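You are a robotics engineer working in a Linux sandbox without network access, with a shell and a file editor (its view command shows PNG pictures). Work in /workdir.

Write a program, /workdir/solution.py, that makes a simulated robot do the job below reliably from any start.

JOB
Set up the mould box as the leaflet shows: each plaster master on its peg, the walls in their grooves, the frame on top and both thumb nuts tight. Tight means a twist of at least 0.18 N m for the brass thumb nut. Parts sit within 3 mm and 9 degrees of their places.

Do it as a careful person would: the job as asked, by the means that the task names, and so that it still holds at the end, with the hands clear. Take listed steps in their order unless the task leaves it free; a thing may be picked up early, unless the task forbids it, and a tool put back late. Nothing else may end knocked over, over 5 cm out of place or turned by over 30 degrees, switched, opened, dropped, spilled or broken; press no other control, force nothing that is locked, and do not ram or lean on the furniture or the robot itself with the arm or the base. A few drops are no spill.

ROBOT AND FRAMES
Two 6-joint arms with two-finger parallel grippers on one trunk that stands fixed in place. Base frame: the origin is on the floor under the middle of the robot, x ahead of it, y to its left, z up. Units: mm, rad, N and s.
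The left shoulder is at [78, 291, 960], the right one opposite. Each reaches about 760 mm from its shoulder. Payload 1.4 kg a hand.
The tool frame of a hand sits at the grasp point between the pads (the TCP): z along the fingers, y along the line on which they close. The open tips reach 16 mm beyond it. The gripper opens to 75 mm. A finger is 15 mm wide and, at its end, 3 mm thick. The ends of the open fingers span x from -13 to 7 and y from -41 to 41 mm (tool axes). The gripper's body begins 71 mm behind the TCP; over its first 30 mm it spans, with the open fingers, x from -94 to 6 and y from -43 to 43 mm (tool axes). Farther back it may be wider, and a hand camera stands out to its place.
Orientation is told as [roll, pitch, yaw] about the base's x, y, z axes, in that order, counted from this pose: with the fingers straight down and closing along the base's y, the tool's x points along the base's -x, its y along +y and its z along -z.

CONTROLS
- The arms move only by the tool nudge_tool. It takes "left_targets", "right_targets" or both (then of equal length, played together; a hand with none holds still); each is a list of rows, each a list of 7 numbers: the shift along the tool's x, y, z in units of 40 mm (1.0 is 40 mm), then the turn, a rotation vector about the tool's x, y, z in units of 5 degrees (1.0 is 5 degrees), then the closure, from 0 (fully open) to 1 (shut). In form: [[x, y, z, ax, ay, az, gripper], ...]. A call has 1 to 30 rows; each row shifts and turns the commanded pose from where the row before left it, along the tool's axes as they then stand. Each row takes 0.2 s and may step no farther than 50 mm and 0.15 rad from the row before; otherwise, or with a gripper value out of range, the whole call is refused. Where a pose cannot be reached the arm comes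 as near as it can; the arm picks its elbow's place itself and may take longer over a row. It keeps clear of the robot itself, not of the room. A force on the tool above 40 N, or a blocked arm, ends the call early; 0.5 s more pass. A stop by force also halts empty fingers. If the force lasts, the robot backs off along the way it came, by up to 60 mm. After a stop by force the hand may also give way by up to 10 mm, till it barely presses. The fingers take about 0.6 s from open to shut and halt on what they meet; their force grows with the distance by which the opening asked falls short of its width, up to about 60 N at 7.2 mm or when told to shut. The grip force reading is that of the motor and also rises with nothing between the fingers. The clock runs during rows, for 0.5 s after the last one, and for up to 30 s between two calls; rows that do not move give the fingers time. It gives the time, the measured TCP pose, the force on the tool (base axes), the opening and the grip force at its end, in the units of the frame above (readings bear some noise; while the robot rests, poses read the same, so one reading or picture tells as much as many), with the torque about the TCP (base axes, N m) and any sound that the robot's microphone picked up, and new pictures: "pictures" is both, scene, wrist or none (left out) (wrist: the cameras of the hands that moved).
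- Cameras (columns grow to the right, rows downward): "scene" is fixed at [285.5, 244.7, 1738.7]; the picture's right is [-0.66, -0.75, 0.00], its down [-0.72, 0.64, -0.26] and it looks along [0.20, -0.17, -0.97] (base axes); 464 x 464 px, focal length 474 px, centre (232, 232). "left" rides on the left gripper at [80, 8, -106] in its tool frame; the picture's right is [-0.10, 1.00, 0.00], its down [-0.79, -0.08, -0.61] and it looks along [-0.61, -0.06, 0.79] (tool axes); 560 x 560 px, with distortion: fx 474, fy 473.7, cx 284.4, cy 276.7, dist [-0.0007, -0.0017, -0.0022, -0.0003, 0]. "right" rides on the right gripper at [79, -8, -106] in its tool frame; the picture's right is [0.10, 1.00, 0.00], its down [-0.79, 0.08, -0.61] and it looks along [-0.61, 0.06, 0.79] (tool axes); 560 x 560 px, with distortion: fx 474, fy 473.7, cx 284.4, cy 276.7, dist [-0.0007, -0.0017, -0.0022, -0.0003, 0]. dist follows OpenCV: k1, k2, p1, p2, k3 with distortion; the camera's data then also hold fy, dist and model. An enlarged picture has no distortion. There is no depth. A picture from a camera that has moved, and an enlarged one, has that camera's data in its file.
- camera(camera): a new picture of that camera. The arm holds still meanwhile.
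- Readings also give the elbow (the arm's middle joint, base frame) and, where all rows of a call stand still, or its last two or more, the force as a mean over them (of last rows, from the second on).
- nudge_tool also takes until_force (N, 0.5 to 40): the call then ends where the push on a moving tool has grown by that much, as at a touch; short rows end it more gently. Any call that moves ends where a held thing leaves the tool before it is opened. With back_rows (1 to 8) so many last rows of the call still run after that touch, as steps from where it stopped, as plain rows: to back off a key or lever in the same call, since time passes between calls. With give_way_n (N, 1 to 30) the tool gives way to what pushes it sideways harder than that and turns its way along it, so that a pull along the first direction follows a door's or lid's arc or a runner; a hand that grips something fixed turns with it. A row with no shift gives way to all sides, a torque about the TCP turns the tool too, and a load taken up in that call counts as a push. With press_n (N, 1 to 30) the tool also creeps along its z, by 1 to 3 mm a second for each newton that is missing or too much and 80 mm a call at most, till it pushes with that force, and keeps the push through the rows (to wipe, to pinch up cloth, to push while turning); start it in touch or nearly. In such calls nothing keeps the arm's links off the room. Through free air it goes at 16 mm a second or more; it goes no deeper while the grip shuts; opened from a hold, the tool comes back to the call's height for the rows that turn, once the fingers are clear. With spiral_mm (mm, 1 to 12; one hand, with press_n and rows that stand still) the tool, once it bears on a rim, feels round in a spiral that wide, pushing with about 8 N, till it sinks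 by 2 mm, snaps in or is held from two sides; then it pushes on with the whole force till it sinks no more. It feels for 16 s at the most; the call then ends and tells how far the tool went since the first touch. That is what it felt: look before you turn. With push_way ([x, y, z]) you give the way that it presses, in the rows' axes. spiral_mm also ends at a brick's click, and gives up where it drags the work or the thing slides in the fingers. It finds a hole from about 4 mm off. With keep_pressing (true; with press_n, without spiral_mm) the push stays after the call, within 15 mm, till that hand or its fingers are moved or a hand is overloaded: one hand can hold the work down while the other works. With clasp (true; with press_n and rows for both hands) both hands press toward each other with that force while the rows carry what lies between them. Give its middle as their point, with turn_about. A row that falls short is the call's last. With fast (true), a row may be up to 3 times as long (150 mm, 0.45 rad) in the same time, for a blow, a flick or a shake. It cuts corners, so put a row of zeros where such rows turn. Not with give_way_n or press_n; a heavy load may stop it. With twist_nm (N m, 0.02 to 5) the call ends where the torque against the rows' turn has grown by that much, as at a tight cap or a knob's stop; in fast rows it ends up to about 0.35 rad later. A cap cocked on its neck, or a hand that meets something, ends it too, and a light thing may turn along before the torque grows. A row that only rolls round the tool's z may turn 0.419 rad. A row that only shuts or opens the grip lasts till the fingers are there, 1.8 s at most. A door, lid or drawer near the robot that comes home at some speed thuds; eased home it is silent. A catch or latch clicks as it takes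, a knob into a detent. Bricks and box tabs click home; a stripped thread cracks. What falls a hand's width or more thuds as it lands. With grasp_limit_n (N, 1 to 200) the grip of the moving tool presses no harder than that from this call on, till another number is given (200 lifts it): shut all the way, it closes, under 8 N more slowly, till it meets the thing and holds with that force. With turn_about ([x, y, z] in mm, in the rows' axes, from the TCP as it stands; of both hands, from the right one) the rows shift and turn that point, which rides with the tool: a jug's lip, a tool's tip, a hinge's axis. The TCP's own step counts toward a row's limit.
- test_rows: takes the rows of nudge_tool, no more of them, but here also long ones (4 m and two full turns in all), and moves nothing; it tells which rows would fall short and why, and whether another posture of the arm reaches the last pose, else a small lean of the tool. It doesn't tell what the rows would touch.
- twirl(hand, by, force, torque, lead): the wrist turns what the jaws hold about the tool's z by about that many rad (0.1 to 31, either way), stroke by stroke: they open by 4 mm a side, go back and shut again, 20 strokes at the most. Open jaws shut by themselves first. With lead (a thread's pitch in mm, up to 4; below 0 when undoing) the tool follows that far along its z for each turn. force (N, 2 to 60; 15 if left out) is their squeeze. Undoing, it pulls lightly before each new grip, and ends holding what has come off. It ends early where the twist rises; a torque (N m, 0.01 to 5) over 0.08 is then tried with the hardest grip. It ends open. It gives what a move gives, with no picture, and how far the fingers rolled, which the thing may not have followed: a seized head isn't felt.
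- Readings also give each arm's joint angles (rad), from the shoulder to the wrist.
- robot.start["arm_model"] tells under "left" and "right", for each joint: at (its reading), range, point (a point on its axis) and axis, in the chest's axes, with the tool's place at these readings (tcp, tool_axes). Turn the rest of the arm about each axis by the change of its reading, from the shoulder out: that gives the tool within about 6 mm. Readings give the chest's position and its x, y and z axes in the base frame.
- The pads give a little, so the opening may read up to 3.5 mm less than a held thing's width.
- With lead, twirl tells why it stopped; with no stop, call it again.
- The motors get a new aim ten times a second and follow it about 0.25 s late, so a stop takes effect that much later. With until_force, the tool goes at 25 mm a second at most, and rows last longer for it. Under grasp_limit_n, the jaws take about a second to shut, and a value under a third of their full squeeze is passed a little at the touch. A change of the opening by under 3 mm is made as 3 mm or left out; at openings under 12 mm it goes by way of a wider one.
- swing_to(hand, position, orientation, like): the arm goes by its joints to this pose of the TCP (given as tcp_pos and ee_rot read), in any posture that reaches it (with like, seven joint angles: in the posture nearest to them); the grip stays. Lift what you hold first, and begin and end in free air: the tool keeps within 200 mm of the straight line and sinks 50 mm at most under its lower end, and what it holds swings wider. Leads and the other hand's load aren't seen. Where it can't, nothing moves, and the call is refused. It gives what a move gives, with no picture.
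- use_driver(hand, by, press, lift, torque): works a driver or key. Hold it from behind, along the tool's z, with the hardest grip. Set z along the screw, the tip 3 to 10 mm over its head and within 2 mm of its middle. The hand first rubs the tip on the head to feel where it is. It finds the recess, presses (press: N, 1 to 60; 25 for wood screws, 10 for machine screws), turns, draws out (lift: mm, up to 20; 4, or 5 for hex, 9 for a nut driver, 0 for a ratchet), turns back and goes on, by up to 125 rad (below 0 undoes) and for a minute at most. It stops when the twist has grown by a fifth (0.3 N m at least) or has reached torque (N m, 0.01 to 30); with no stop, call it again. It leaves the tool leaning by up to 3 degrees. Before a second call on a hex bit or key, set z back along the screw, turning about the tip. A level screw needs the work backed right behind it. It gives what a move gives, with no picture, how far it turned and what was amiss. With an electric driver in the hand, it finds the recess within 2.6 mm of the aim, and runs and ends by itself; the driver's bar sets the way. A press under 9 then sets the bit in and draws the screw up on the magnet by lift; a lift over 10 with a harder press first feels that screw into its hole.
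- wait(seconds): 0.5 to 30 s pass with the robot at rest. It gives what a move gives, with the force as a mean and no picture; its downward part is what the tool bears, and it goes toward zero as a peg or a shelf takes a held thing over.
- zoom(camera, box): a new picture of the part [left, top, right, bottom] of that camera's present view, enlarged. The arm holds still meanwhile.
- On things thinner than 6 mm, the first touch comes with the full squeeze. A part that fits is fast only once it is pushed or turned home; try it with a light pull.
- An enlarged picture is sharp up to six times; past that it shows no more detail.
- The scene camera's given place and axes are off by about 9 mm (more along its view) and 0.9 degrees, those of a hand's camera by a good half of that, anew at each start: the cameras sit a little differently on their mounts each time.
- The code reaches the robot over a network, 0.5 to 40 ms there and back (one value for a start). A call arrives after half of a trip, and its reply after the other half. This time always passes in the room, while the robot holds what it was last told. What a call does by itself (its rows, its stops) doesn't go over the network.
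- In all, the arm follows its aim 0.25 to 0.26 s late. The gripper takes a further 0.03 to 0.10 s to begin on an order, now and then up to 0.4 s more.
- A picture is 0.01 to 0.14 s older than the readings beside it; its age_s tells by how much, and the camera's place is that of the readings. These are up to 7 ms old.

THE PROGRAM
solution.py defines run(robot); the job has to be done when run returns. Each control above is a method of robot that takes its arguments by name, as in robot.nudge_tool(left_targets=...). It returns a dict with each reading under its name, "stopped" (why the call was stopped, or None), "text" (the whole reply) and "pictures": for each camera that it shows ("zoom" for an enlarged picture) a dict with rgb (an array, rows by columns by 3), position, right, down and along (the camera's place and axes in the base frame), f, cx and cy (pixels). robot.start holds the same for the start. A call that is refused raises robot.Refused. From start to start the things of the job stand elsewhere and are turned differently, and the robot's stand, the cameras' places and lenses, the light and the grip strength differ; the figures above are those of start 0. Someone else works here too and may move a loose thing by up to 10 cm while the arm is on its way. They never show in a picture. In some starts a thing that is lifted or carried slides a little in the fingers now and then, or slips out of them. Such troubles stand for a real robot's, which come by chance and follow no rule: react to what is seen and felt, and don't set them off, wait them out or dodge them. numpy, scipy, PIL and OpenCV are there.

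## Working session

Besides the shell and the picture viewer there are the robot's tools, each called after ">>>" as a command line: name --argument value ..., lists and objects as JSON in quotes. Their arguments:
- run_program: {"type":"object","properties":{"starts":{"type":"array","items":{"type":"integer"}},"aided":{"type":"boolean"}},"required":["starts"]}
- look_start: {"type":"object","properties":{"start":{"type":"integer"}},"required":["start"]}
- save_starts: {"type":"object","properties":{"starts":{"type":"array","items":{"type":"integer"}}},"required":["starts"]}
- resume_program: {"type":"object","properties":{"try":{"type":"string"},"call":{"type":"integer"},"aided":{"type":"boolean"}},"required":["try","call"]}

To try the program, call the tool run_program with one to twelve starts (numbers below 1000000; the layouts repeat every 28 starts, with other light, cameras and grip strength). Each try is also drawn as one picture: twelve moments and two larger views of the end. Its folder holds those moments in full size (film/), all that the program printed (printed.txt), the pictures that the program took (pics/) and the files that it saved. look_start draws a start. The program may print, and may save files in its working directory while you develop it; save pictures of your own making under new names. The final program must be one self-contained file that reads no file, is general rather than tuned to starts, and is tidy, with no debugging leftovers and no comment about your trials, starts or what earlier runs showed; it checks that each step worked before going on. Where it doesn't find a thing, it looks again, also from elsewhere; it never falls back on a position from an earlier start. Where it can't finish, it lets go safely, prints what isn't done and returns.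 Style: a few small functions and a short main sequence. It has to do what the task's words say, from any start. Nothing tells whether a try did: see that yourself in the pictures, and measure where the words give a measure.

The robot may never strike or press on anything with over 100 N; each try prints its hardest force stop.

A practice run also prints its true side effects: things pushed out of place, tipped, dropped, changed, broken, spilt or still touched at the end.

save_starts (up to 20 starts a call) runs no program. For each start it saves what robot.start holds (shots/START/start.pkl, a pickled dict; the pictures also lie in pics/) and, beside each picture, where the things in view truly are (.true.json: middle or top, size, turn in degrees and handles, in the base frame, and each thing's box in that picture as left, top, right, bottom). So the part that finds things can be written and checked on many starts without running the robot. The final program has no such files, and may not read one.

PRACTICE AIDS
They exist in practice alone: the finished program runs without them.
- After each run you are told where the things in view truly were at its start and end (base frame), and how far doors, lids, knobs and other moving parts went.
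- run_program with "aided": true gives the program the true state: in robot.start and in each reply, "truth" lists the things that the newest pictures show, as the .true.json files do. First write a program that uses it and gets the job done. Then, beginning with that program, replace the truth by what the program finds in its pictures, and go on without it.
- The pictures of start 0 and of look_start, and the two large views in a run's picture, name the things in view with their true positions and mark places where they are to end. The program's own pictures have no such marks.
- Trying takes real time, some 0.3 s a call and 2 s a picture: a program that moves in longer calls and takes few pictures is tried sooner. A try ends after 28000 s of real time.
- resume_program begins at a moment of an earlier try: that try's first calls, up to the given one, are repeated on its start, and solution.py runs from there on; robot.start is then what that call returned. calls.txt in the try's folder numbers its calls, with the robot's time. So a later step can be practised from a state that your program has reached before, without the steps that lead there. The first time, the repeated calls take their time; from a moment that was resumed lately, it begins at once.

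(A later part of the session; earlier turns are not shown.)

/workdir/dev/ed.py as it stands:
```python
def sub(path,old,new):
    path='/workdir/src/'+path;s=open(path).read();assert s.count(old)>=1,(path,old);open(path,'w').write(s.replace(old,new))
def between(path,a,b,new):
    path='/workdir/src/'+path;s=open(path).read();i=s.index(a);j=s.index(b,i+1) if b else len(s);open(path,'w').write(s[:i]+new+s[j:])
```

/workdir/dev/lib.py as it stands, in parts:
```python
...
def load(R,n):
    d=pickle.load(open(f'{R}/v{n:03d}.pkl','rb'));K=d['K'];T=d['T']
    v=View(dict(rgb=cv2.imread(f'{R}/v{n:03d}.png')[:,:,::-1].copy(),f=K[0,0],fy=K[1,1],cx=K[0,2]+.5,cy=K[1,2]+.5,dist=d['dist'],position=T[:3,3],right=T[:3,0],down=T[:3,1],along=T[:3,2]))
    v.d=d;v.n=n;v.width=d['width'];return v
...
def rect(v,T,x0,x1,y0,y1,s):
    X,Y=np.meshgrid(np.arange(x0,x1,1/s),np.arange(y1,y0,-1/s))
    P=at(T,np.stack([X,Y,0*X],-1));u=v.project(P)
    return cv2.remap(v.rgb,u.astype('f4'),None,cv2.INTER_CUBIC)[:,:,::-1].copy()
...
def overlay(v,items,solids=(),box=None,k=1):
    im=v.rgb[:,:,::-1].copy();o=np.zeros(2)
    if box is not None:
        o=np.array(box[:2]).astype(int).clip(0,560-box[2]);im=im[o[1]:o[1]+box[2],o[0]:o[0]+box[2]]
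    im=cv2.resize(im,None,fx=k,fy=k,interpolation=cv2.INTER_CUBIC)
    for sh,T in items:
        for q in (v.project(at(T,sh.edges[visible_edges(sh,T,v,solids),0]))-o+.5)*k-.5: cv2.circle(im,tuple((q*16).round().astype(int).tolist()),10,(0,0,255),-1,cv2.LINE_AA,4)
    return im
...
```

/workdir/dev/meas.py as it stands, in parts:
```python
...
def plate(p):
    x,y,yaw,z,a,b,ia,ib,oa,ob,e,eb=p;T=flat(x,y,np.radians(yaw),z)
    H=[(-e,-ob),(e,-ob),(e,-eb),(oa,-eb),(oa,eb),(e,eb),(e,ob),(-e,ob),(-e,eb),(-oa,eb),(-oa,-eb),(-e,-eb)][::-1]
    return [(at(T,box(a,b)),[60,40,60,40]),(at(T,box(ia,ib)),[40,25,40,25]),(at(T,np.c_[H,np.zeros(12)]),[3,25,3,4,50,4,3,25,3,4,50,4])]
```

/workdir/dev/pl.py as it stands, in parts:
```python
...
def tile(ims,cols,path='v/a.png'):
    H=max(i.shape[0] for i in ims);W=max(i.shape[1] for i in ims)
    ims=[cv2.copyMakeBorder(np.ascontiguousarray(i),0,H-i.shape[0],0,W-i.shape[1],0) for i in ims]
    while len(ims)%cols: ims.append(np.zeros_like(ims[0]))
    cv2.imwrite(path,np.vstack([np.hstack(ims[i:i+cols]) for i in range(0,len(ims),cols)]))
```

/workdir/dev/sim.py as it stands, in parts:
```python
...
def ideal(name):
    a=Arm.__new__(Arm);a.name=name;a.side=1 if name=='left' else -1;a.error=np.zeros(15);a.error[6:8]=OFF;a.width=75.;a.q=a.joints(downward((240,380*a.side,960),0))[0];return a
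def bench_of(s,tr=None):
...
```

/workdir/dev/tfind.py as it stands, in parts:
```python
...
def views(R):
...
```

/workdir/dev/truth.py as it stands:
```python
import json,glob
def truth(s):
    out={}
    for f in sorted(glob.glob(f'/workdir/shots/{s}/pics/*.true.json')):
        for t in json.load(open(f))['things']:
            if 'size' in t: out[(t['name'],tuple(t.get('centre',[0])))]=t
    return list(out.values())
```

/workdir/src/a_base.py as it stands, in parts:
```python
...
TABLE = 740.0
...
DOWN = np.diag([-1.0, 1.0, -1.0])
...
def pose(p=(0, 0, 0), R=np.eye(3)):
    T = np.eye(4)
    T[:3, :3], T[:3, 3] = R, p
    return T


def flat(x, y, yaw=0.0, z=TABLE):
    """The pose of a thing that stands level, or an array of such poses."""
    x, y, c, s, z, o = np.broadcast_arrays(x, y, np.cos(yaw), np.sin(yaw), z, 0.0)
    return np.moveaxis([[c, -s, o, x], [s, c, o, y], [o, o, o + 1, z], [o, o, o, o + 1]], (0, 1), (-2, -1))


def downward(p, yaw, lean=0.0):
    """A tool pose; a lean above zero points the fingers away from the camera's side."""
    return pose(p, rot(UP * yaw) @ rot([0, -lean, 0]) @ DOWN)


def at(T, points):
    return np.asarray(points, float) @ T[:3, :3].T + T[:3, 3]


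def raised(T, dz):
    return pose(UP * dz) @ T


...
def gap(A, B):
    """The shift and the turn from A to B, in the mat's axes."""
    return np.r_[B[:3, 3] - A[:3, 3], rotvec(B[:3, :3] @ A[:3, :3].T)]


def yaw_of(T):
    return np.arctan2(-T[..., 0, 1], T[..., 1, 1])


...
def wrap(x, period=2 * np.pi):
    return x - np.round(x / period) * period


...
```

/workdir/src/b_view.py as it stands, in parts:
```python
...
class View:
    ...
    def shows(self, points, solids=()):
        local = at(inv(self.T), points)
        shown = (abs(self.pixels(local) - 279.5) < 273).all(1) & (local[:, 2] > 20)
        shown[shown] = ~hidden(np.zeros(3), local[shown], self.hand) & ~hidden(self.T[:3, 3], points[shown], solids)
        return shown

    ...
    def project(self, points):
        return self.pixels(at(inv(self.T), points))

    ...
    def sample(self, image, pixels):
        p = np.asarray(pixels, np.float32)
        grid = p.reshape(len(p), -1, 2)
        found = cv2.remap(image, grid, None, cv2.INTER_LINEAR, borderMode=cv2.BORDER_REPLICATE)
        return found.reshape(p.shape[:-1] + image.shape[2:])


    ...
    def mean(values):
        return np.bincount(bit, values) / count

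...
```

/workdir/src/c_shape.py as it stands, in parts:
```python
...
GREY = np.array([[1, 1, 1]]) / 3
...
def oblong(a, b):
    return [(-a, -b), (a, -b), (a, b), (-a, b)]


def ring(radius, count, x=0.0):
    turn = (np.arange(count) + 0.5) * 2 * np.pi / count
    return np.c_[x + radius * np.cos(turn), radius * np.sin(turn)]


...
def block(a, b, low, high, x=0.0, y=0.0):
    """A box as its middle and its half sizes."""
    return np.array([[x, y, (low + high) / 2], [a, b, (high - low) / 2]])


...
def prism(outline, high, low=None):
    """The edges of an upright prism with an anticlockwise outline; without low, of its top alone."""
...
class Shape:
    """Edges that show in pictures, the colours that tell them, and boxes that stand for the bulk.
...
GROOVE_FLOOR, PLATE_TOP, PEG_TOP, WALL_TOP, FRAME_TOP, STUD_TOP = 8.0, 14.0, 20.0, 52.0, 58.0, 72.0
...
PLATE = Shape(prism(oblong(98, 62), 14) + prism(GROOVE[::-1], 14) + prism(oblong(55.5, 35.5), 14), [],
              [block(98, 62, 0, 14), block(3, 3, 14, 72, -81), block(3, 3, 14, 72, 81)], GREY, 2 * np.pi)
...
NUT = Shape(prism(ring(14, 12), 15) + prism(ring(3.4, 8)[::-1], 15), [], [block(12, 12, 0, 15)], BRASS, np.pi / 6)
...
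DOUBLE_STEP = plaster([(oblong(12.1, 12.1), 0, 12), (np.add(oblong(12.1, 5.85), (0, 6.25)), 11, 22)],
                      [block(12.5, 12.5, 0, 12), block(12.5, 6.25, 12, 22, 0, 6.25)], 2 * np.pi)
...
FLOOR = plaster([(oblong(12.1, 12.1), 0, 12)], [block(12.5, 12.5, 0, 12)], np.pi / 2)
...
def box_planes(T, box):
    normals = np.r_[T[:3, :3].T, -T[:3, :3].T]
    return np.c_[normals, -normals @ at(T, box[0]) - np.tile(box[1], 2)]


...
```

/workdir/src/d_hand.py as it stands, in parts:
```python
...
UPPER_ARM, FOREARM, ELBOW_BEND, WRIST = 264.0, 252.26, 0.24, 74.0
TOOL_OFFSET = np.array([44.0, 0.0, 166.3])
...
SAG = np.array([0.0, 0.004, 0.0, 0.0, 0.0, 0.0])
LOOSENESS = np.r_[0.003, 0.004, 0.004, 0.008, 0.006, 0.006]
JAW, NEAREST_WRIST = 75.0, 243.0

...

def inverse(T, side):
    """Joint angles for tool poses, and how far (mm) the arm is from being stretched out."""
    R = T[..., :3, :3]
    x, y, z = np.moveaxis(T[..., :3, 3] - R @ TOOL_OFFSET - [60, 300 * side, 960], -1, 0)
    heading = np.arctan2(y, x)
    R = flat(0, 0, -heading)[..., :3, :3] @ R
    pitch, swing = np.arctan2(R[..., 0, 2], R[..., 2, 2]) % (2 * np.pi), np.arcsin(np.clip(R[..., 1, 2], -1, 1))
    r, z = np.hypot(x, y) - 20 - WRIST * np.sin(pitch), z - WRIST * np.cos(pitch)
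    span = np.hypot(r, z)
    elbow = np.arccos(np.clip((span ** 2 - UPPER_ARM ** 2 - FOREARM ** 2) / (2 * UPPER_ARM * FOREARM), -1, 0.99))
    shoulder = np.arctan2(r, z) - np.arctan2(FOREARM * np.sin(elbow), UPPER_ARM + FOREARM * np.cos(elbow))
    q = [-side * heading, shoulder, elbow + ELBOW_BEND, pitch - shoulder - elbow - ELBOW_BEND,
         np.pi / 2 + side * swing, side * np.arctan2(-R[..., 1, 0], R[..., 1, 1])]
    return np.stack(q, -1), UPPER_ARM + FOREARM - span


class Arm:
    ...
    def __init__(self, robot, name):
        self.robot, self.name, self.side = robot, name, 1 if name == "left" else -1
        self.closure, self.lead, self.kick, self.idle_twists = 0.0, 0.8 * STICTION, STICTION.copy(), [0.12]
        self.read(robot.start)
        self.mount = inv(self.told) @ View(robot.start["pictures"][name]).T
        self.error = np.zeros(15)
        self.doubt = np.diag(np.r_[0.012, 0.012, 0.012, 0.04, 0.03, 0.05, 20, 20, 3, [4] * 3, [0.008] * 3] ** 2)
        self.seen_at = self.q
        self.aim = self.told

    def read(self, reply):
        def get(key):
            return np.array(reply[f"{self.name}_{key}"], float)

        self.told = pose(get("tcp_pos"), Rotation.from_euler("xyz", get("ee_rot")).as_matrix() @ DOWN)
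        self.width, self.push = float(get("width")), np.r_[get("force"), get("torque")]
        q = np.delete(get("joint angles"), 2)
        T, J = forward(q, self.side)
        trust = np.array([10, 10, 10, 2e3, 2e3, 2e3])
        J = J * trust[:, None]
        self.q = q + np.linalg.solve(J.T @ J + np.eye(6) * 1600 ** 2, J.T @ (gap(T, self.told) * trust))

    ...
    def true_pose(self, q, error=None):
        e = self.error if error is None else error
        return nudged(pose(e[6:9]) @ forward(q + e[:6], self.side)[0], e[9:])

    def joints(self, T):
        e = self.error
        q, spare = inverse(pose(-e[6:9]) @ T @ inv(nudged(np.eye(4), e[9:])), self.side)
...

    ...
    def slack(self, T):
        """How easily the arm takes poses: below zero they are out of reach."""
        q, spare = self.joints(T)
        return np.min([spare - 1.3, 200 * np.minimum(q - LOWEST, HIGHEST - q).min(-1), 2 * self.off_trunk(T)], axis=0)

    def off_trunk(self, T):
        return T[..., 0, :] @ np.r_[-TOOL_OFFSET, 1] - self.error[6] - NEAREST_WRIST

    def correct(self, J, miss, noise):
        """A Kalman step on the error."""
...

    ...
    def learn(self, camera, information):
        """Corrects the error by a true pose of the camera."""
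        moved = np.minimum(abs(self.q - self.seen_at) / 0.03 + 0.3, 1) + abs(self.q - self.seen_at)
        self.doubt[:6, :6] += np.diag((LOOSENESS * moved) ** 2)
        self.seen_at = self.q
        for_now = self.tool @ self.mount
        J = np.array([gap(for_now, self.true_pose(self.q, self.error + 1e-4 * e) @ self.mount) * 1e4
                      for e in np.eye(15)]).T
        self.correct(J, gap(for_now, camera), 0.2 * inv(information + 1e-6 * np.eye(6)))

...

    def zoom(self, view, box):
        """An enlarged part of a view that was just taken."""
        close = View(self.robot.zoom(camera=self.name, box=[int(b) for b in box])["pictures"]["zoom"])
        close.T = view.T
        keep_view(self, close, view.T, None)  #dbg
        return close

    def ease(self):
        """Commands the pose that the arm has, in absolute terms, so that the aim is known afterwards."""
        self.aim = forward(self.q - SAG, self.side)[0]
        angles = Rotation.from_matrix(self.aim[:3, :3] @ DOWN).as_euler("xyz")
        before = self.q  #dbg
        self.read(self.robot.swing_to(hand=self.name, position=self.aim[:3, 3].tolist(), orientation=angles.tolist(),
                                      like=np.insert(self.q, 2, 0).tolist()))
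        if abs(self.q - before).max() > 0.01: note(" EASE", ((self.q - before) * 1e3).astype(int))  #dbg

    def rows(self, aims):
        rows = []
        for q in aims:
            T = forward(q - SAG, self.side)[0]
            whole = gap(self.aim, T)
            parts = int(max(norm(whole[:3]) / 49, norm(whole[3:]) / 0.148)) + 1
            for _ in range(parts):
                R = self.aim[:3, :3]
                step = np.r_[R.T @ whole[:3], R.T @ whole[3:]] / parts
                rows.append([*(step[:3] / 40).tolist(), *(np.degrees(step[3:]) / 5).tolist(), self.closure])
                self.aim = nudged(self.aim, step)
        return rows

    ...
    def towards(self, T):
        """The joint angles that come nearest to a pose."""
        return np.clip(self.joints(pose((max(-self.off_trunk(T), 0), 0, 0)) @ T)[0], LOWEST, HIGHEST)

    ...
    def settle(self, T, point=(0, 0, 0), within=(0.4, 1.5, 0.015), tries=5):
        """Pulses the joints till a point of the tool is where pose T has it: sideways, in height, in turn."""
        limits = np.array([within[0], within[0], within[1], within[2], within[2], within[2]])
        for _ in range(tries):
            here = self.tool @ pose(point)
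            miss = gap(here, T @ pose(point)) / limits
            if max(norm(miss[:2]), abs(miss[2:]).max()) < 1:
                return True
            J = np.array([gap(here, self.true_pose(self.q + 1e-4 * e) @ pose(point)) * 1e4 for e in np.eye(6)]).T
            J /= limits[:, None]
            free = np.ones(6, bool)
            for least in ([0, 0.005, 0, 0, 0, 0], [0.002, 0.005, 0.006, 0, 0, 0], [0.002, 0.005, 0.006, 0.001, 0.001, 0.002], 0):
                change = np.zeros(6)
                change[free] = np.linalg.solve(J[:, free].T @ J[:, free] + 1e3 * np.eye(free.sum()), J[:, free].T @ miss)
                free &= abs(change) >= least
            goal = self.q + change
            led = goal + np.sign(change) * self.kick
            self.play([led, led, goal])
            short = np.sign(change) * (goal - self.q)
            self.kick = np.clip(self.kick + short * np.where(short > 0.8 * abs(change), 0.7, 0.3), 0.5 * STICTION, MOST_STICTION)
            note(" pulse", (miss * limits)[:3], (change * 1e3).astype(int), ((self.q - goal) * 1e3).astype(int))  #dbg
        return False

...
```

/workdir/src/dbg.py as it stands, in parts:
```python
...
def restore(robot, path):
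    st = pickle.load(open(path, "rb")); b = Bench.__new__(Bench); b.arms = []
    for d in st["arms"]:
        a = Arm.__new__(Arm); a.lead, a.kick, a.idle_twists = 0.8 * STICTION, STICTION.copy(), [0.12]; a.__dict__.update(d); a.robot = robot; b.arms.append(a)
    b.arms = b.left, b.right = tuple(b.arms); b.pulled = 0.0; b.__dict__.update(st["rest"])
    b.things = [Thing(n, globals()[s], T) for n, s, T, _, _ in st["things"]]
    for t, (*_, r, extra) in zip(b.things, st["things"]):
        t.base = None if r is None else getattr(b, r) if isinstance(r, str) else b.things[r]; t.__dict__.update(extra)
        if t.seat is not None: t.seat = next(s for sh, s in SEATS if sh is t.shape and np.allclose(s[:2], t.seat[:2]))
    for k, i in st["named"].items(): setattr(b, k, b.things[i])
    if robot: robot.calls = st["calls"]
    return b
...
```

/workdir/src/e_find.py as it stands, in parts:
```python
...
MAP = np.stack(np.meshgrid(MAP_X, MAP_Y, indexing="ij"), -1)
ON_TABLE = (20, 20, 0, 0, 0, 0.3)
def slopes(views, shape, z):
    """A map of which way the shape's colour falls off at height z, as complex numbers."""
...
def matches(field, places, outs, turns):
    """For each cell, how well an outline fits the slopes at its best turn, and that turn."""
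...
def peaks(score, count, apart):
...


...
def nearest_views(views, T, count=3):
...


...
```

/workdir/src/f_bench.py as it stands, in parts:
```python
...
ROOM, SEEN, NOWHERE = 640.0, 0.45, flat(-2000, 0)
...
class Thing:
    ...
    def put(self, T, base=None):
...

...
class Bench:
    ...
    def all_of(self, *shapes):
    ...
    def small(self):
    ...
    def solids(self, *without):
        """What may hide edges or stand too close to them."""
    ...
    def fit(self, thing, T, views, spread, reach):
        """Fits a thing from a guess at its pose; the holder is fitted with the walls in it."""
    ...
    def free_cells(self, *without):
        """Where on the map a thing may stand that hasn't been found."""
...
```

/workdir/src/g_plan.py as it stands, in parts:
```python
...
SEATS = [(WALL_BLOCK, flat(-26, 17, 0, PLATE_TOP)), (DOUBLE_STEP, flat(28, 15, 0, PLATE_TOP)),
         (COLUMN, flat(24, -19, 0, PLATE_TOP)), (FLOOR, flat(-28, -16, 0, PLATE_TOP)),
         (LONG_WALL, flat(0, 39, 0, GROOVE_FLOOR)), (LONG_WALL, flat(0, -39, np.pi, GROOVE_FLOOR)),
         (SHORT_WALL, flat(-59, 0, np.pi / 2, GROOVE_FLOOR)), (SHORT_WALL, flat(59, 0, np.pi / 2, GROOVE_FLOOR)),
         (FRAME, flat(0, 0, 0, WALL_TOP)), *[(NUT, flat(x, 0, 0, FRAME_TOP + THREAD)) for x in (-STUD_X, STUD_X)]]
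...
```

```bash
cd /workdir && cat > dev/t16.py <<'E'
# double step: scores of the four turns at the true place, with few and with many views; picture of the views
exec(open('/workdir/dev/tfind.py').read().split("if __name__")[0])
for R in sorted(glob.glob('runs/03[345]_*'))[int(sys.argv[1])::2]:
    s=int(R.split('start')[-1]);V=views(R);b=restore(None,R+'/ck_62.pkl')
    t=[t for t in truth(s%28) if 'double' in t['name']][0];th=b.all_of(DOUBLE_STEP)[0];sol=b.solids(th)
    T=flat(*(np.array(t['centre'][:2])+[-12.3,15.3]),np.radians(t['yaw']));o=[]
    for n in (3,9):
        near=nearest_views(V,T,n);o.append('%d: '%len(near)+' '.join('%.2f'%fit(DOUBLE_STEP,T@flat(0,0,k*np.pi/2,0),near,ON_TABLE,4,sol)[1] for k in range(4)))
    print(R[-11:],*o,flush=True)
E
(python3 dev/t16.py 0 > v/o0 & python3 dev/t16.py 1 > v/o1; wait); sort v/o0 v/o1
```

```text
033_start28 2: 0.83 0.67 0.53 0.63 2: 0.83 0.67 0.53 0.63
033_start29 3: 0.76 0.67 0.65 0.66 4: 0.78 0.66 0.62 0.65
033_start30 3: 0.86 0.72 0.51 0.65 5: 0.81 0.65 0.50 0.62
033_start31 1: 0.84 0.76 0.67 0.75 1: 0.84 0.76 0.67 0.75
033_start32 3: 0.77 0.63 0.50 0.59 4: 0.77 0.64 0.50 0.57
033_start33 2: 0.80 0.68 0.59 0.66 2: 0.80 0.68 0.59 0.66
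033_start34 3: 0.79 0.62 0.47 0.59 5: 0.81 0.58 0.47 0.63
033_start35 2: 0.89 0.76 0.67 0.76 2: 0.89 0.76 0.67 0.76
033_start36 3: 0.77 0.61 0.52 0.61 6: 0.79 0.58 0.50 0.62
033_start37 3: 0.80 0.62 0.44 0.57 4: 0.80 0.62 0.45 0.59
033_start38 3: 0.85 0.68 0.58 0.67 3: 0.85 0.68 0.58 0.67
033_start39 3: 0.81 0.62 0.52 0.67 4: 0.80 0.62 0.50 0.65
034_start40 3: 0.85 0.72 0.63 0.69 3: 0.85 0.72 0.63 0.69
034_start41 3: 0.84 0.70 0.57 0.61 3: 0.84 0.70 0.57 0.61
034_start42 3: 0.82 0.63 0.51 0.65 6: 0.85 0.69 0.60 0.70
034_start43 3: 0.77 0.50 0.42 0.61 4: 0.77 0.50 0.44 0.62
034_start44 3: 0.87 0.71 0.62 0.70 4: 0.85 0.68 0.59 0.68
034_start45 3: 0.81 0.66 0.52 0.61 5: 0.79 0.65 0.53 0.59
034_start46 3: 0.76 0.65 0.52 0.59 5: 0.74 0.62 0.48 0.54
034_start47 2: 0.89 0.74 0.56 0.64 2: 0.89 0.74 0.56 0.64
034_start48 3: 0.76 0.58 0.44 0.63 3: 0.76 0.58 0.44 0.63
034_start49 3: 0.87 0.73 0.54 0.64 3: 0.87 0.73 0.54 0.64
034_start50 2: 0.88 0.73 0.55 0.65 2: 0.88 0.73 0.55 0.65
034_start51 3: 0.79 0.65 0.53 0.61 4: 0.79 0.64 0.53 0.58
035_start40 3: 0.87 0.73 0.64 0.71 3: 0.87 0.73 0.64 0.71
035_start43 3: 0.78 0.51 0.43 0.62 4: 0.77 0.50 0.44 0.62
035_start45 3: 0.80 0.65 0.49 0.59 5: 0.78 0.64 0.52 0.59
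035_start47 2: 0.89 0.74 0.54 0.64 2: 0.89 0.74 0.54 0.64
035_start51 3: 0.79 0.65 0.54 0.62 4: 0.78 0.64 0.53 0.58
035_start52 2: 0.81 0.69 0.50 0.59 2: 0.81 0.69 0.50 0.59
035_start53 3: 0.79 0.63 0.46 0.51 4: 0.79 0.63 0.46 0.50
035_start54 3: 0.76 0.61 0.46 0.57 6: 0.76 0.60 0.44 0.53
035_start55 3: 0.88 0.72 0.62 0.73 3: 0.88 0.72 0.62 0.73
035_start56 3: 0.82 0.70 0.59 0.66 3: 0.82 0.70 0.59 0.66
```

```bash
cd /workdir && cat > dev/t17.py <<'E'
exec(open('/workdir/dev/tfind.py').read().split("if __name__")[0])
ims=[]
for R in ('runs/035_start53','runs/035_start56','runs/033_start29'):
    s=int(R.split('start')[-1]);V=views(R);b=restore(None,R+'/ck_62.pkl')
    t=[t for t in truth(s%28) if 'double' in t['name']][0];T=flat(*(np.array(t['centre'][:2])+[-12.3,15.3]),np.radians(t['yaw']))
    circle = np.concatenate([ring(r, 40) @ [1, 1j] for r in (9, 11, 13, 15)])
    oval = np.concatenate([np.array(prism(oblong(12 + r, r), 0))[:, (0, 2)] @ [1, 1j, 0] for r in (6, 8, 10)])
    grey, yellow = (slopes(V, shape, TABLE + 11) for shape in (FLOOR, NUT))
    scores = [matches(field, circle, circle / abs(circle), [0])[0] for field in (grey, yellow)]
    scores.append(matches(grey, *oval.T, np.arange(0, np.pi, 0.2))[0])
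    for th in b.small(): th.put(NOWHERE)
    score = cv2.GaussianBlur(np.max(scores, axis=0), (0, 0), 1.5) * b.free_cells()
    print(R,T[:2,3],[(MAP[p].tolist(),round(score[p],2)) for p in peaks(score,12,26)])
    ims.append(cv2.resize(jet(score.ravel(),0,.4).reshape(*score.shape,3)[:300,100:450][::-1,::-1],(350,300)))
    for v in nearest_views(V,T):
        c=v.project(at(T,[0,0,10]));ims.append(cv2.resize(overlay(v,[(DOUBLE_STEP,T)],box=(c[0]-60,c[1]-60,120),k=2.5),(300,300)))
    while len(ims)%4: ims.append(ims[-1]*0)
tile(ims,4)
E
python3 dev/t17.py
```

```text
runs/035_start53 [368.7 205.3] [([452.0, 324.0], np.float64(0.49)), ([646.0, 140.0], np.float64(0.46)), ([684.0, 186.0], np.float64(0.45)), ([444.0, -70.0], np.float64(0.38)), ([440.0, -146.0], np.float64(0.37)), ([376.0, 196.0], np.float64(0.3)), ([744.0, -50.0], np.float64(0.26)), ([742.0, -18.0], np.float64(0.26)), ([746.0, -80.0], np.float64(0.23)), ([740.0, 12.0], np.float64(0.22)), ([548.0, 488.0], np.float64(0.21)), ([590.0, 468.0], np.float64(0.21))]
runs/035_start56 [334.7 236.3] [([352.0, 314.0], np.float64(0.53)), ([374.0, -78.0], np.float64(0.44)), ([504.0, -28.0], np.float64(0.38)), ([354.0, 40.0], np.float64(0.34)), ([438.0, -32.0], np.float64(0.33)), ([344.0, 228.0], np.float64(0.32)), ([568.0, 294.0], np.float64(0.26)), ([670.0, -146.0], np.float64(0.21)), ([672.0, -118.0], np.float64(0.21)), ([668.0, -176.0], np.float64(0.21)), ([362.0, 338.0], np.float64(0.19)), ([338.0, 292.0], np.float64(0.19))]
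runs/033_start29 [308.7 116.3] [([288.0, 166.0], np.float64(0.5)), ([306.0, 64.0], np.float64(0.45)), ([230.0, -138.0], np.float64(0.43)), ([252.0, 20.0], np.float64(0.34)), ([308.0, 0.0], np.float64(0.34)), ([304.0, 108.0], np.float64(0.29)), ([298.0, 190.0], np.float64(0.22)), ([656.0, -80.0], np.float64(0.2)), ([650.0, -36.0], np.float64(0.19)), ([278.0, 142.0], np.float64(0.19)), ([410.0, 238.0], np.float64(0.18)), ([478.0, 366.0], np.float64(0.17))]
```

View /workdir/v/a.png

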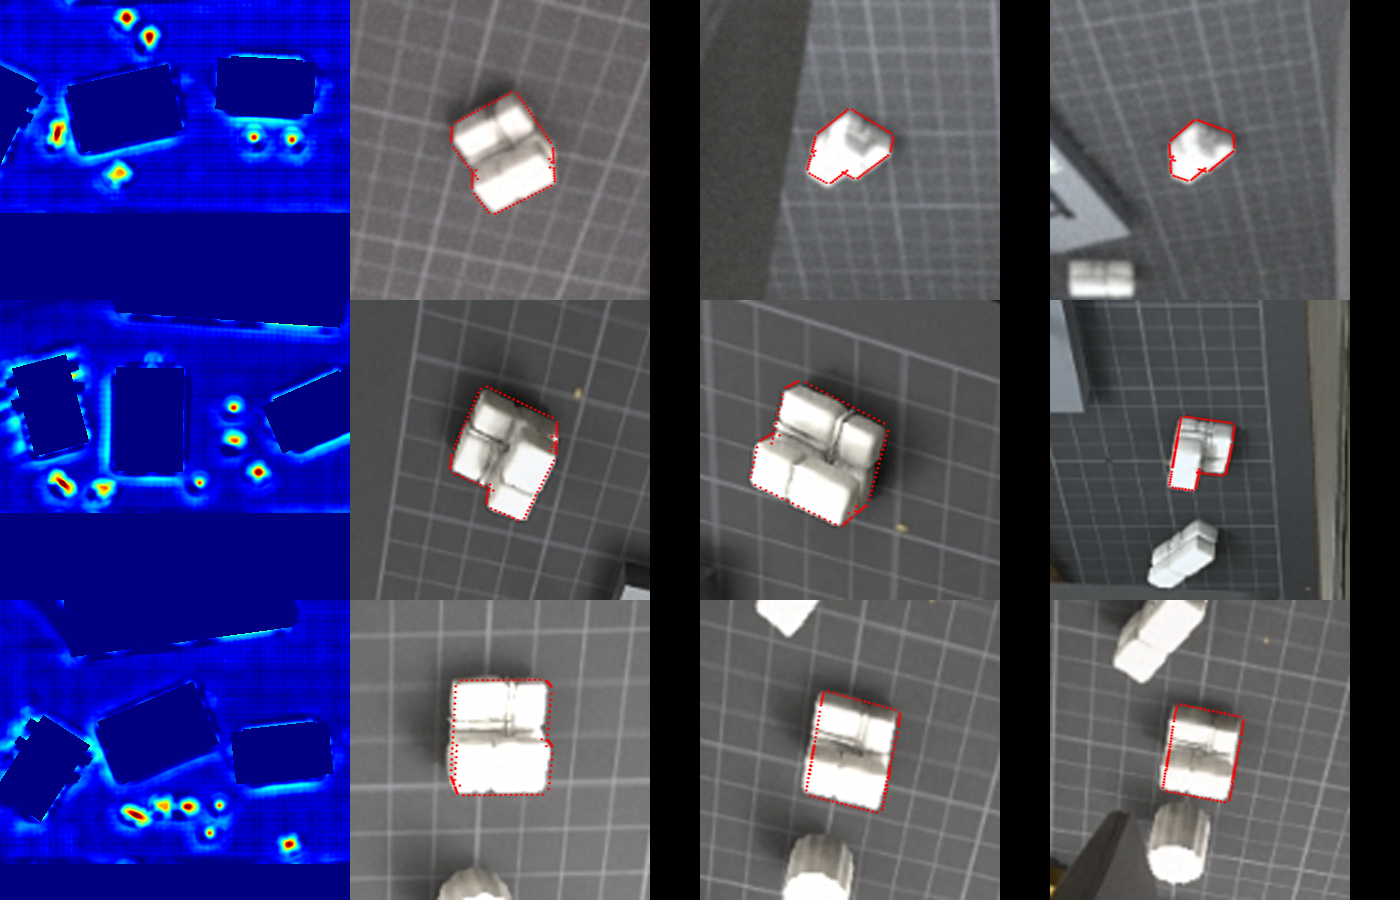

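```bash
cd /workdir && cat > dev/t18.py <<'E'
exec(open('/workdir/dev/tfind.py').read().split("if __name__")[0])
ims=[]
PEGS=Shape(sum((prism(np.add(oblong(2.5,2.5),s[:2,3]),20) for _,s in SEATS[:4]),[]),[],[block(1,1,0,1)],GREY,0)
for R in sorted(glob.glob('runs/03[345]_*')):
    s=int(R.split('start')[-1]);V=views(R);b=restore(None,R+'/ck_62.pkl')
    t=[t for t in truth(s%28) if 'plate' in t['name']][0];T=b.plate.T
    if abs(wrap(yaw_of(T)-np.radians(t['yaw'])))>1: T=T@flat(0,0,np.pi,0)
    strip = np.stack(np.meshgrid(np.arange(-22, 22), np.arange(-57, -47), [PLATE_TOP]), -1).reshape(-1, 3)
    turns, busy = [T, T @ flat(0, 0, np.pi, 0)], []
    for points in (at(U, strip) for U in turns):
        greys = [v.sample(v.rgb, v.project(points)).mean(-1) for v in V if v.shows(points).all()]
        busy.append([round(float(g.std() / g.mean()),2) for g in greys])
    near=nearest_views(V,T)
    print(R[-11:],busy,[round(fit(PEGS,U,near,[.3,.3,0,0,0,0],2)[1],2) for U in turns],flush=True)
    if s in(53,28,55): ims+=[rect(v,raised(T,14),-105,105,-70,70,2) for v in near]
tile(ims,3)
E
python3 dev/t18.py
```

```text
033_start28 [[0.03, 0.01, 0.03, 0.1, 0.1], [0.01, 0.0, 0.01, 0.01, 0.01]] [0.37, 0.24]
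033_start29 [[0.07, 0.05, 0.09, 0.12, 0.1], [0.0, 0.01, 0.01, 0.01, 0.01]] [0.29, 0.26]
033_start30 [[0.03, 0.05, 0.04, 0.1, 0.09], [0.02, 0.03, 0.03, 0.13]] [0.41, 0.23]
033_start31 [[0.11, 0.09, 0.15, 0.12, 0.12], [0.01, 0.01, 0.02, 0.01]] [0.38, 0.33]
033_start32 [[0.01, 0.08, 0.08, 0.13, 0.13], [0.02, 0.02, 0.01, 0.01]] [0.44, 0.31]
033_start33 [[0.1, 0.08, 0.14, 0.13, 0.12], [0.01, 0.01, 0.01, 0.01, 0.01]] [0.35, 0.3]
033_start34 [[0.07, 0.07, 0.01, 0.14, 0.11, 0.11], [0.05, 0.03, 0.01, 0.02]] [0.28, 0.11]
033_start35 [[0.04, 0.05, 0.06, 0.09, 0.09], [0.01, 0.03, 0.02, 0.14]] [0.41, 0.21]
033_start36 [[0.09, 0.11, 0.12, 0.11], [0.01, 0.01, 0.02, 0.02, 0.02]] [0.43, 0.37]
033_start37 [[0.02, 0.09, 0.08, 0.1, 0.07], [0.0, 0.01, 0.02, 0.02, 0.01]] [0.34, 0.21]
033_start38 [[0.13, 0.13], [0.01, 0.02, 0.01, 0.01, 0.01]] [0.52, 0.29]
033_start39 [[0.04, 0.05, 0.07, 0.1, 0.09], [0.02, 0.04, 0.02, 0.01]] [0.38, 0.14]
034_start40 [[0.02, 0.06, 0.12, 0.12], [0.01, 0.02, 0.02, 0.01, 0.01]] [0.37, 0.29]
034_start41 [[0.16, 0.13], [0.01, 0.02, 0.01]] [0.47, 0.32]
034_start42 [[0.07, 0.08, 0.08, 0.14, 0.13], [0.01, 0.03, 0.02, 0.02]] [0.53, 0.32]
034_start43 [[0.0, 0.05, 0.16, 0.14], [0.01, 0.03, 0.02, 0.02]] [0.3, 0.12]
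034_start44 [[0.04, 0.05, 0.07, 0.09, 0.08], [0.03, 0.03, 0.04, 0.02]] [0.47, 0.24]
034_start45 [[0.07, 0.07, 0.08, 0.1, 0.1], [0.01, 0.01, 0.01, 0.02, 0.01, 0.01]] [0.39, 0.31]
034_start46 [[0.05, 0.05, 0.09, 0.11], [0.0, 0.01, 0.01, 0.02, 0.02, 0.03]] [0.35, 0.32]
034_start47 [[0.06, 0.07, 0.16, 0.19], [0.03, 0.01, 0.04, 0.02, 0.2]] [0.31, 0.28]
034_start48 [[0.11, 0.09, 0.15, 0.14, 0.13], [0.02, 0.01, 0.01, 0.01, 0.01]] [0.32, 0.3]
034_start49 [[0.14, 0.16], [0.02, 0.01, 0.0, 0.01]] [0.54, 0.35]
034_start50 [[0.03, 0.1, 0.12, 0.11], [0.02, 0.03, 0.02, 0.01]] [0.43, 0.2]
034_start51 [[0.05, 0.09, 0.04, 0.1, 0.14], [0.01, 0.01, 0.02, 0.02, 0.01, 0.01]] [0.4, 0.36]
035_start40 [[0.02, 0.06, 0.12, 0.12], [0.01, 0.02, 0.02, 0.01, 0.01]] [0.38, 0.32]
035_start43 [[0.0, 0.05, 0.16, 0.16], [0.01, 0.03, 0.02, 0.02]] [0.29, 0.12]
035_start45 [[0.07, 0.07, 0.08, 0.1, 0.1], [0.01, 0.01, 0.01, 0.01, 0.01]] [0.37, 0.31]
035_start47 [[0.06, 0.07, 0.17, 0.19], [0.03, 0.01, 0.04, 0.02, 0.19]] [0.31, 0.28]
035_start51 [[0.06, 0.09, 0.04, 0.1, 0.14], [0.01, 0.01, 0.02, 0.01, 0.01, 0.01]] [0.4, 0.36]
035_start52 [[0.06, 0.09, 0.09, 0.08], [0.02, 0.01, 0.02]] [0.4, 0.35]
035_start53 [[0.04, 0.03, 0.07, 0.07], [0.01, 0.03, 0.12, 0.12]] [0.36, 0.14]
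035_start54 [[0.14, 0.12, 0.11, 0.1], [0.0, 0.02, 0.01, 0.01, 0.02]] [0.44, 0.23]
035_start55 [[0.09, 0.11, 0.11, 0.16], [0.01, 0.01, 0.03, 0.02, 0.02]] [0.5, 0.41]
035_start56 [[0.06, 0.08, 0.05, 0.14, 0.14], [0.01, 0.01, 0.01, 0.01, 0.01]] [0.44, 0.28]
```

View /workdir/v/a.png

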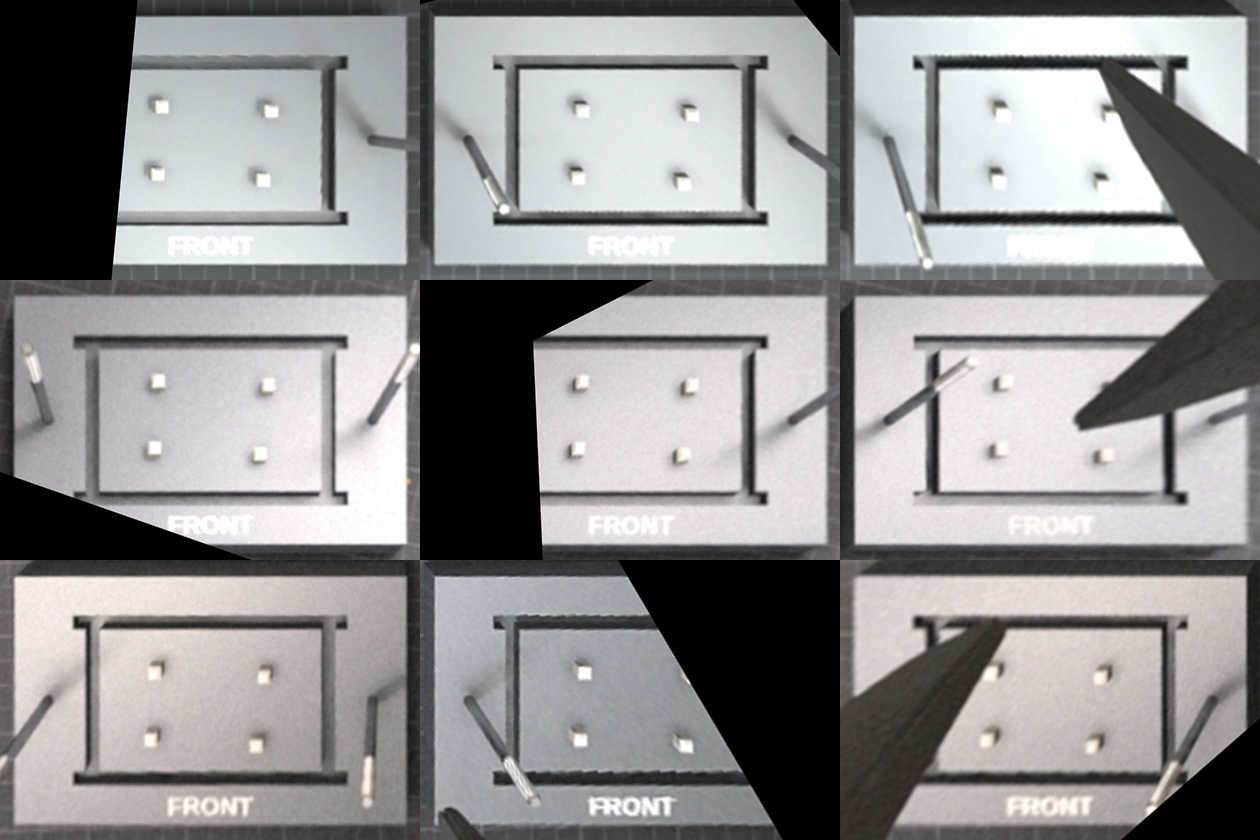

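```bash
cd /workdir && cat > dev/t18.py <<'E'
exec(open('/workdir/dev/tfind.py').read().split("if __name__")[0])
def lettering(T, views):
    strip = at(T, np.stack(np.meshgrid(np.arange(-40, 40), np.arange(-56, -47), [PLATE_TOP]), -1).reshape(-1, 3))
    studs = [box_planes(T, box + [[0], [3]]) for box in PLATE.boxes[1:]]
    greys = [v.sample(v.rgb, v.project(strip)).mean(-1).reshape(9, 80) for v in views if v.shows(strip, studs).all()]
    return [round(float(g[:, 20:60].mean() / np.r_[g[:, :15], g[:, 65:]].mean() - 1),2) for g in greys]
for R in sorted(glob.glob('runs/03[35]_*')+glob.glob('runs/034_start4[124689]')):
    s=int(R.split('start')[-1]);V=views(R);b=restore(None,R+'/ck_62.pkl')
    t=[t for t in truth(s%28) if 'plate' in t['name']][0];T=b.plate.T
    if abs(wrap(yaw_of(T)-np.radians(t['yaw'])))>1: T=T@flat(0,0,np.pi,0)
    print(R[-11:],[lettering(U,V) for U in (T, T @ flat(0, 0, np.pi, 0))],flush=True)
E
python3 dev/t18.py
```

```text
033_start28 [[0.08, 0.05, 0.08, 0.36, 0.31], [0.02, 0.01, 0.01]]
033_start29 [[0.12, 0.12, 0.17], [0.01, 0.01, 0.0, -0.0, 0.0]]
033_start30 [[0.09, 0.19, 0.12, 0.38, 0.37], [0.0, -0.0, 0.0]]
033_start31 [[0.18, 0.26, 0.49, 0.46], [0.01, -0.0, 0.0, -0.0]]
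033_start32 [[0.04, 0.22, 0.3, 0.41, 0.36], [0.02, 0.01, 0.0, 0.01]]
033_start33 [[0.23, 0.21, 0.33, 0.47], [0.01, 0.0, 0.0, -0.0]]
033_start34 [[0.14, 0.2, 0.03, 0.34, 0.35], [0.01, 0.0]]
033_start35 [[0.08, 0.14, 0.13, 0.33, 0.33], [0.01]]
033_start36 [[0.28, 0.25], [0.01, 0.01, 0.02, 0.0, 0.0]]
033_start37 [[0.05, 0.2, 0.27, 0.34, 0.28], [0.01, -0.01, -0.0]]
033_start38 [[0.29], [0.03, -0.01, -0.01, 0.0, 0.01]]
033_start39 [[0.09, 0.12, 0.14, 0.33, 0.32], [0.01, 0.0, -0.0, -0.0]]
034_start41 [[0.33, 0.42], [-0.0, -0.01, -0.0]]
034_start42 [[0.15, 0.22, 0.16, 0.44, 0.41], [0.02, 0.01, 0.0]]
034_start44 [[0.1, 0.13, 0.15, 0.39, 0.36], [0.01, 0.0, 0.0]]
034_start46 [[0.15, 0.25], [0.0, -0.01, -0.01, -0.0, -0.0, -0.01]]
034_start48 [[0.2, 0.23, 0.27], [0.01, 0.01, -0.0, -0.0, 0.0]]
034_start49 [[0.36, 0.46], [0.01, -0.0, -0.0, 0.01]]
035_start40 [[0.04, 0.14, 0.37, 0.35], [0.03, 0.0, 0.01]]
035_start43 [[0.0, 0.14, 0.44, 0.41], [0.01, 0.0, -0.0]]
035_start45 [[0.22, 0.26, 0.21], [0.01, -0.0, -0.0, -0.0, -0.0]]
035_start47 [[0.21, 0.18, 0.41, 0.39], [0.03, 0.03, 0.0]]
035_start51 [[0.2, 0.1, 0.4, 0.5], [0.02, 0.0, 0.02, 0.0, 0.01, 0.01]]
035_start52 [[0.13, 0.16, 0.3, 0.28], [0.01, 0.01, 0.0]]
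035_start53 [[0.1, 0.08, 0.28, 0.25], [0.01, -0.01]]
035_start54 [[0.26, 0.4, 0.36], [-0.0, -0.01, 0.0, 0.01]]
035_start55 [[0.29, 0.28, 0.25], [0.01, -0.0, 0.01, 0.01, 0.01]]
035_start56 [[0.12, 0.2, 0.1, 0.35, 0.36], [0.02, 0.03, 0.01, -0.0]]
```

```bash
cd /workdir && python3 - <<'E'
exec(open('dev/ed.py').read())
sub('a_base.py','''def yaw_of(T):''','''def jacobian(pose_of, count):
    """How a pose shifts and turns with each of the numbers that it depends on, near zero."""
    return np.array([gap(pose_of(0 * e), pose_of(e)) * 1e4 for e in 1e-4 * np.eye(count)]).T


def yaw_of(T):''')
sub('a_base.py','''def downward(p''','''def spun(axis, angle):
    """A pose turned about axis 0, 1 or 2, or an array of such poses."""
    order = [*np.roll(range(3), axis + 1), 3]
    return flat(0, 0, angle, 0)[..., order, :][..., order]


def downward(p''')
between('d_hand.py','JAW, NEAREST_WRIST','def inverse','''JAW = 75.0
HAND_POINTS, NEAREST = np.array([(-40, 0, -85, 1), (88, 0, -145, 1), (-44, 0, -166, 1)]).T, np.array([242, 178, 215])


def forward(q, side):
    """The tool's poses for joint angles q; side is 1 for the left arm, -1 for the right."""
    turn, shoulder, elbow, wrist, swing, roll = np.moveaxis(q, -1, 0)
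    links = (UPPER_ARM, shoulder), (FOREARM, shoulder + elbow - ELBOW_BEND), (WRIST, shoulder + elbow + wrist)
    r, z = (sum(length * part(angle) for length, angle in links) for part in (np.sin, np.cos))
    arm = flat(60, 300 * side, -side * turn, 960 + z) @ flat(20 + r, 0, 0, 0) @ spun(1, links[2][1] - np.pi)
    return arm @ spun(0, side * (swing - np.pi / 2)) @ spun(2, side * roll) @ pose(DOWN @ TOOL_OFFSET, DOWN)


''')
sub('d_hand.py','''        T, J = forward(q, self.side)
        trust = np.array([10, 10, 10, 2e3, 2e3, 2e3])
        J = J * trust[:, None]
        self.q = q + np.linalg.solve(J.T @ J + np.eye(6) * 1600 ** 2, J.T @ (gap(T, self.told) * trust))''','''        trust = np.array([10, 10, 10, 2e3, 2e3, 2e3])
        J = jacobian(lambda change: forward(q + change, self.side), 6) * trust[:, None]
        self.q = q + np.linalg.solve(J.T @ J + np.eye(6) * 1600 ** 2, J.T @ (gap(forward(q, self.side), self.told) * trust))''')
sub('d_hand.py','forward(q + e[:6], self.side)[0]','forward(q + e[:6], self.side)')
sub('d_hand.py','forward(self.q - SAG, self.side)[0]','forward(self.q - SAG, self.side)')
sub('d_hand.py','forward(q - SAG, self.side)[0]','forward(q - SAG, self.side)')
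sub('d_hand.py','2 * self.off_trunk(T)]','2 * self.off_trunk(q)]')
sub('d_hand.py','''    def off_trunk(self, T):
        return T[..., 0, :] @ np.r_[-TOOL_OFFSET, 1] - self.error[6] - NEAREST_WRIST
''','''    def off_trunk(self, q):
        """How much nearer to its own trunk the robot lets the hand come."""
        return (forward(q, self.side)[..., 0, :] @ HAND_POINTS - NEAREST).min(-1)

    @contextlib.contextmanager
    def attempt(self, T):
        """Notes a tool pose at which a step goes wrong."""
        self.failed.append(T)
        yield
        self.failed.pop()
''')
sub('d_hand.py','''        for_now = self.tool @ self.mount
        J = np.array([gap(for_now, self.true_pose(self.q, self.error + 1e-4 * e) @ self.mount) * 1e4
                      for e in np.eye(15)]).T
        self.correct(J, gap(for_now, camera)''','''        J = jacobian(lambda change: self.true_pose(self.q, self.error + change) @ self.mount, 15)
        self.correct(J, gap(self.tool @ self.mount, camera)''')
sub('d_hand.py','pose((max(-self.off_trunk(T), 0), 0, 0))','pose((max(-self.off_trunk(self.joints(T)[0]), 0), 0, 0))')
sub('d_hand.py','''            here = self.tool @ pose(point)
            miss = gap(here, T @ pose(point)) / limits''','''            miss = gap(self.tool @ pose(point), T @ pose(point)) / limits''')
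sub('d_hand.py','''            J = np.array([gap(here, self.true_pose(self.q + 1e-4 * e) @ pose(point)) * 1e4 for e in np.eye(6)]).T
            J /= limits[:, None]
''','''            J = jacobian(lambda change: self.true_pose(self.q + change) @ pose(point), 6) / limits[:, None]
''')
sub('d_hand.py','''        self.seen_at = self.q
        self.aim = self.told
''','''        self.seen_at, self.aim, self.failed = self.q, self.told, []
''')
between('d_hand.py','    def zoom(','    def ease','')
sub('dbg.py','a.lead, a.kick, a.idle_twists =','a.failed = []; a.lead, a.kick, a.idle_twists =')
E
sed -i 's/a.width=75.;/a.width=75.;a.failed=[];/' dev/sim.py
cat > dev/t15.py <<'E'
exec(open('/workdir/dev/lib.py').read())
import re
out=pickle.load(open('runs/036_start52/reach.pkl','rb'))
D=[(s,T,q,'every row' in t) for s,T,q,t in out if 'other arm' not in t and ('every row' in t or re.search(r'4 \(',t))]
print(max(abs(forward(q,s)-T).max() for s,T,q,o in D))
X=np.array([T[0]@HAND_POINTS for s,T,q,o in D]);ok=np.array([d[3] for d in D]);z=np.array([d[1][2,3] for d in D])
for N in (NEAREST,[242,178,200],[242,185,215],[240,172,205],[244,185,225],[242,190,190]):
    m=(X-N).min(1);print(N,'false ok',((m>0)&~ok).sum(),np.sort(m[~ok])[-5:],'false no',((m<0)&ok&(z<830)).sum(), 'of',(ok&(z<830)).sum())
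m=(X-NEAREST).min(1)
for k in np.nonzero((m>0)&~ok)[0]: print(D[k][0],D[k][1][:3,3],X[k],D[k][2])
q=np.random.rand(6);t0=time.time()
for _ in range(1000): forward(q,1)
print(time.time()-t0)
E
python3 dev/t15.py
```

```text
3.410605131648481e-13
[242 178 215] false ok 3 [-3.14 -1.07  0.85  3.52 11.11] false no 155 of 492
[242, 178, 200] false ok 3 [-3.14 -1.07  0.85  3.52 11.11] false no 155 of 492
[242, 185, 215] false ok 2 [-4.02 -3.48 -3.14  0.85  4.11] false no 176 of 492
[240, 172, 205] false ok 5 [ 0.13  2.85  4.93  8.1  17.11] false no 136 of 492
[244, 185, 225] false ok 1 [-6.02 -5.14 -3.48 -1.15  4.11] false no 185 of 492
[242, 190, 190] false ok 1 [-4.48 -4.02 -3.14 -0.89  0.85] false no 195 of 492
1 [267.04 157.61 760.  ] [242.85 320.25 240.43] [ 0.78  0.35  2.43  0.36  1.57 -1.44]
-1 [189.57   1.62 835.03] [248.1  181.52 280.31] [1.04 0.93 1.25 1.42 1.4  0.32]
-1 [ 183.53 -378.24  820.  ] [258.33 189.11 302.96] [-0.13  0.43  2.3   0.93  1.84 -0.43]
0.14927959442138672
```

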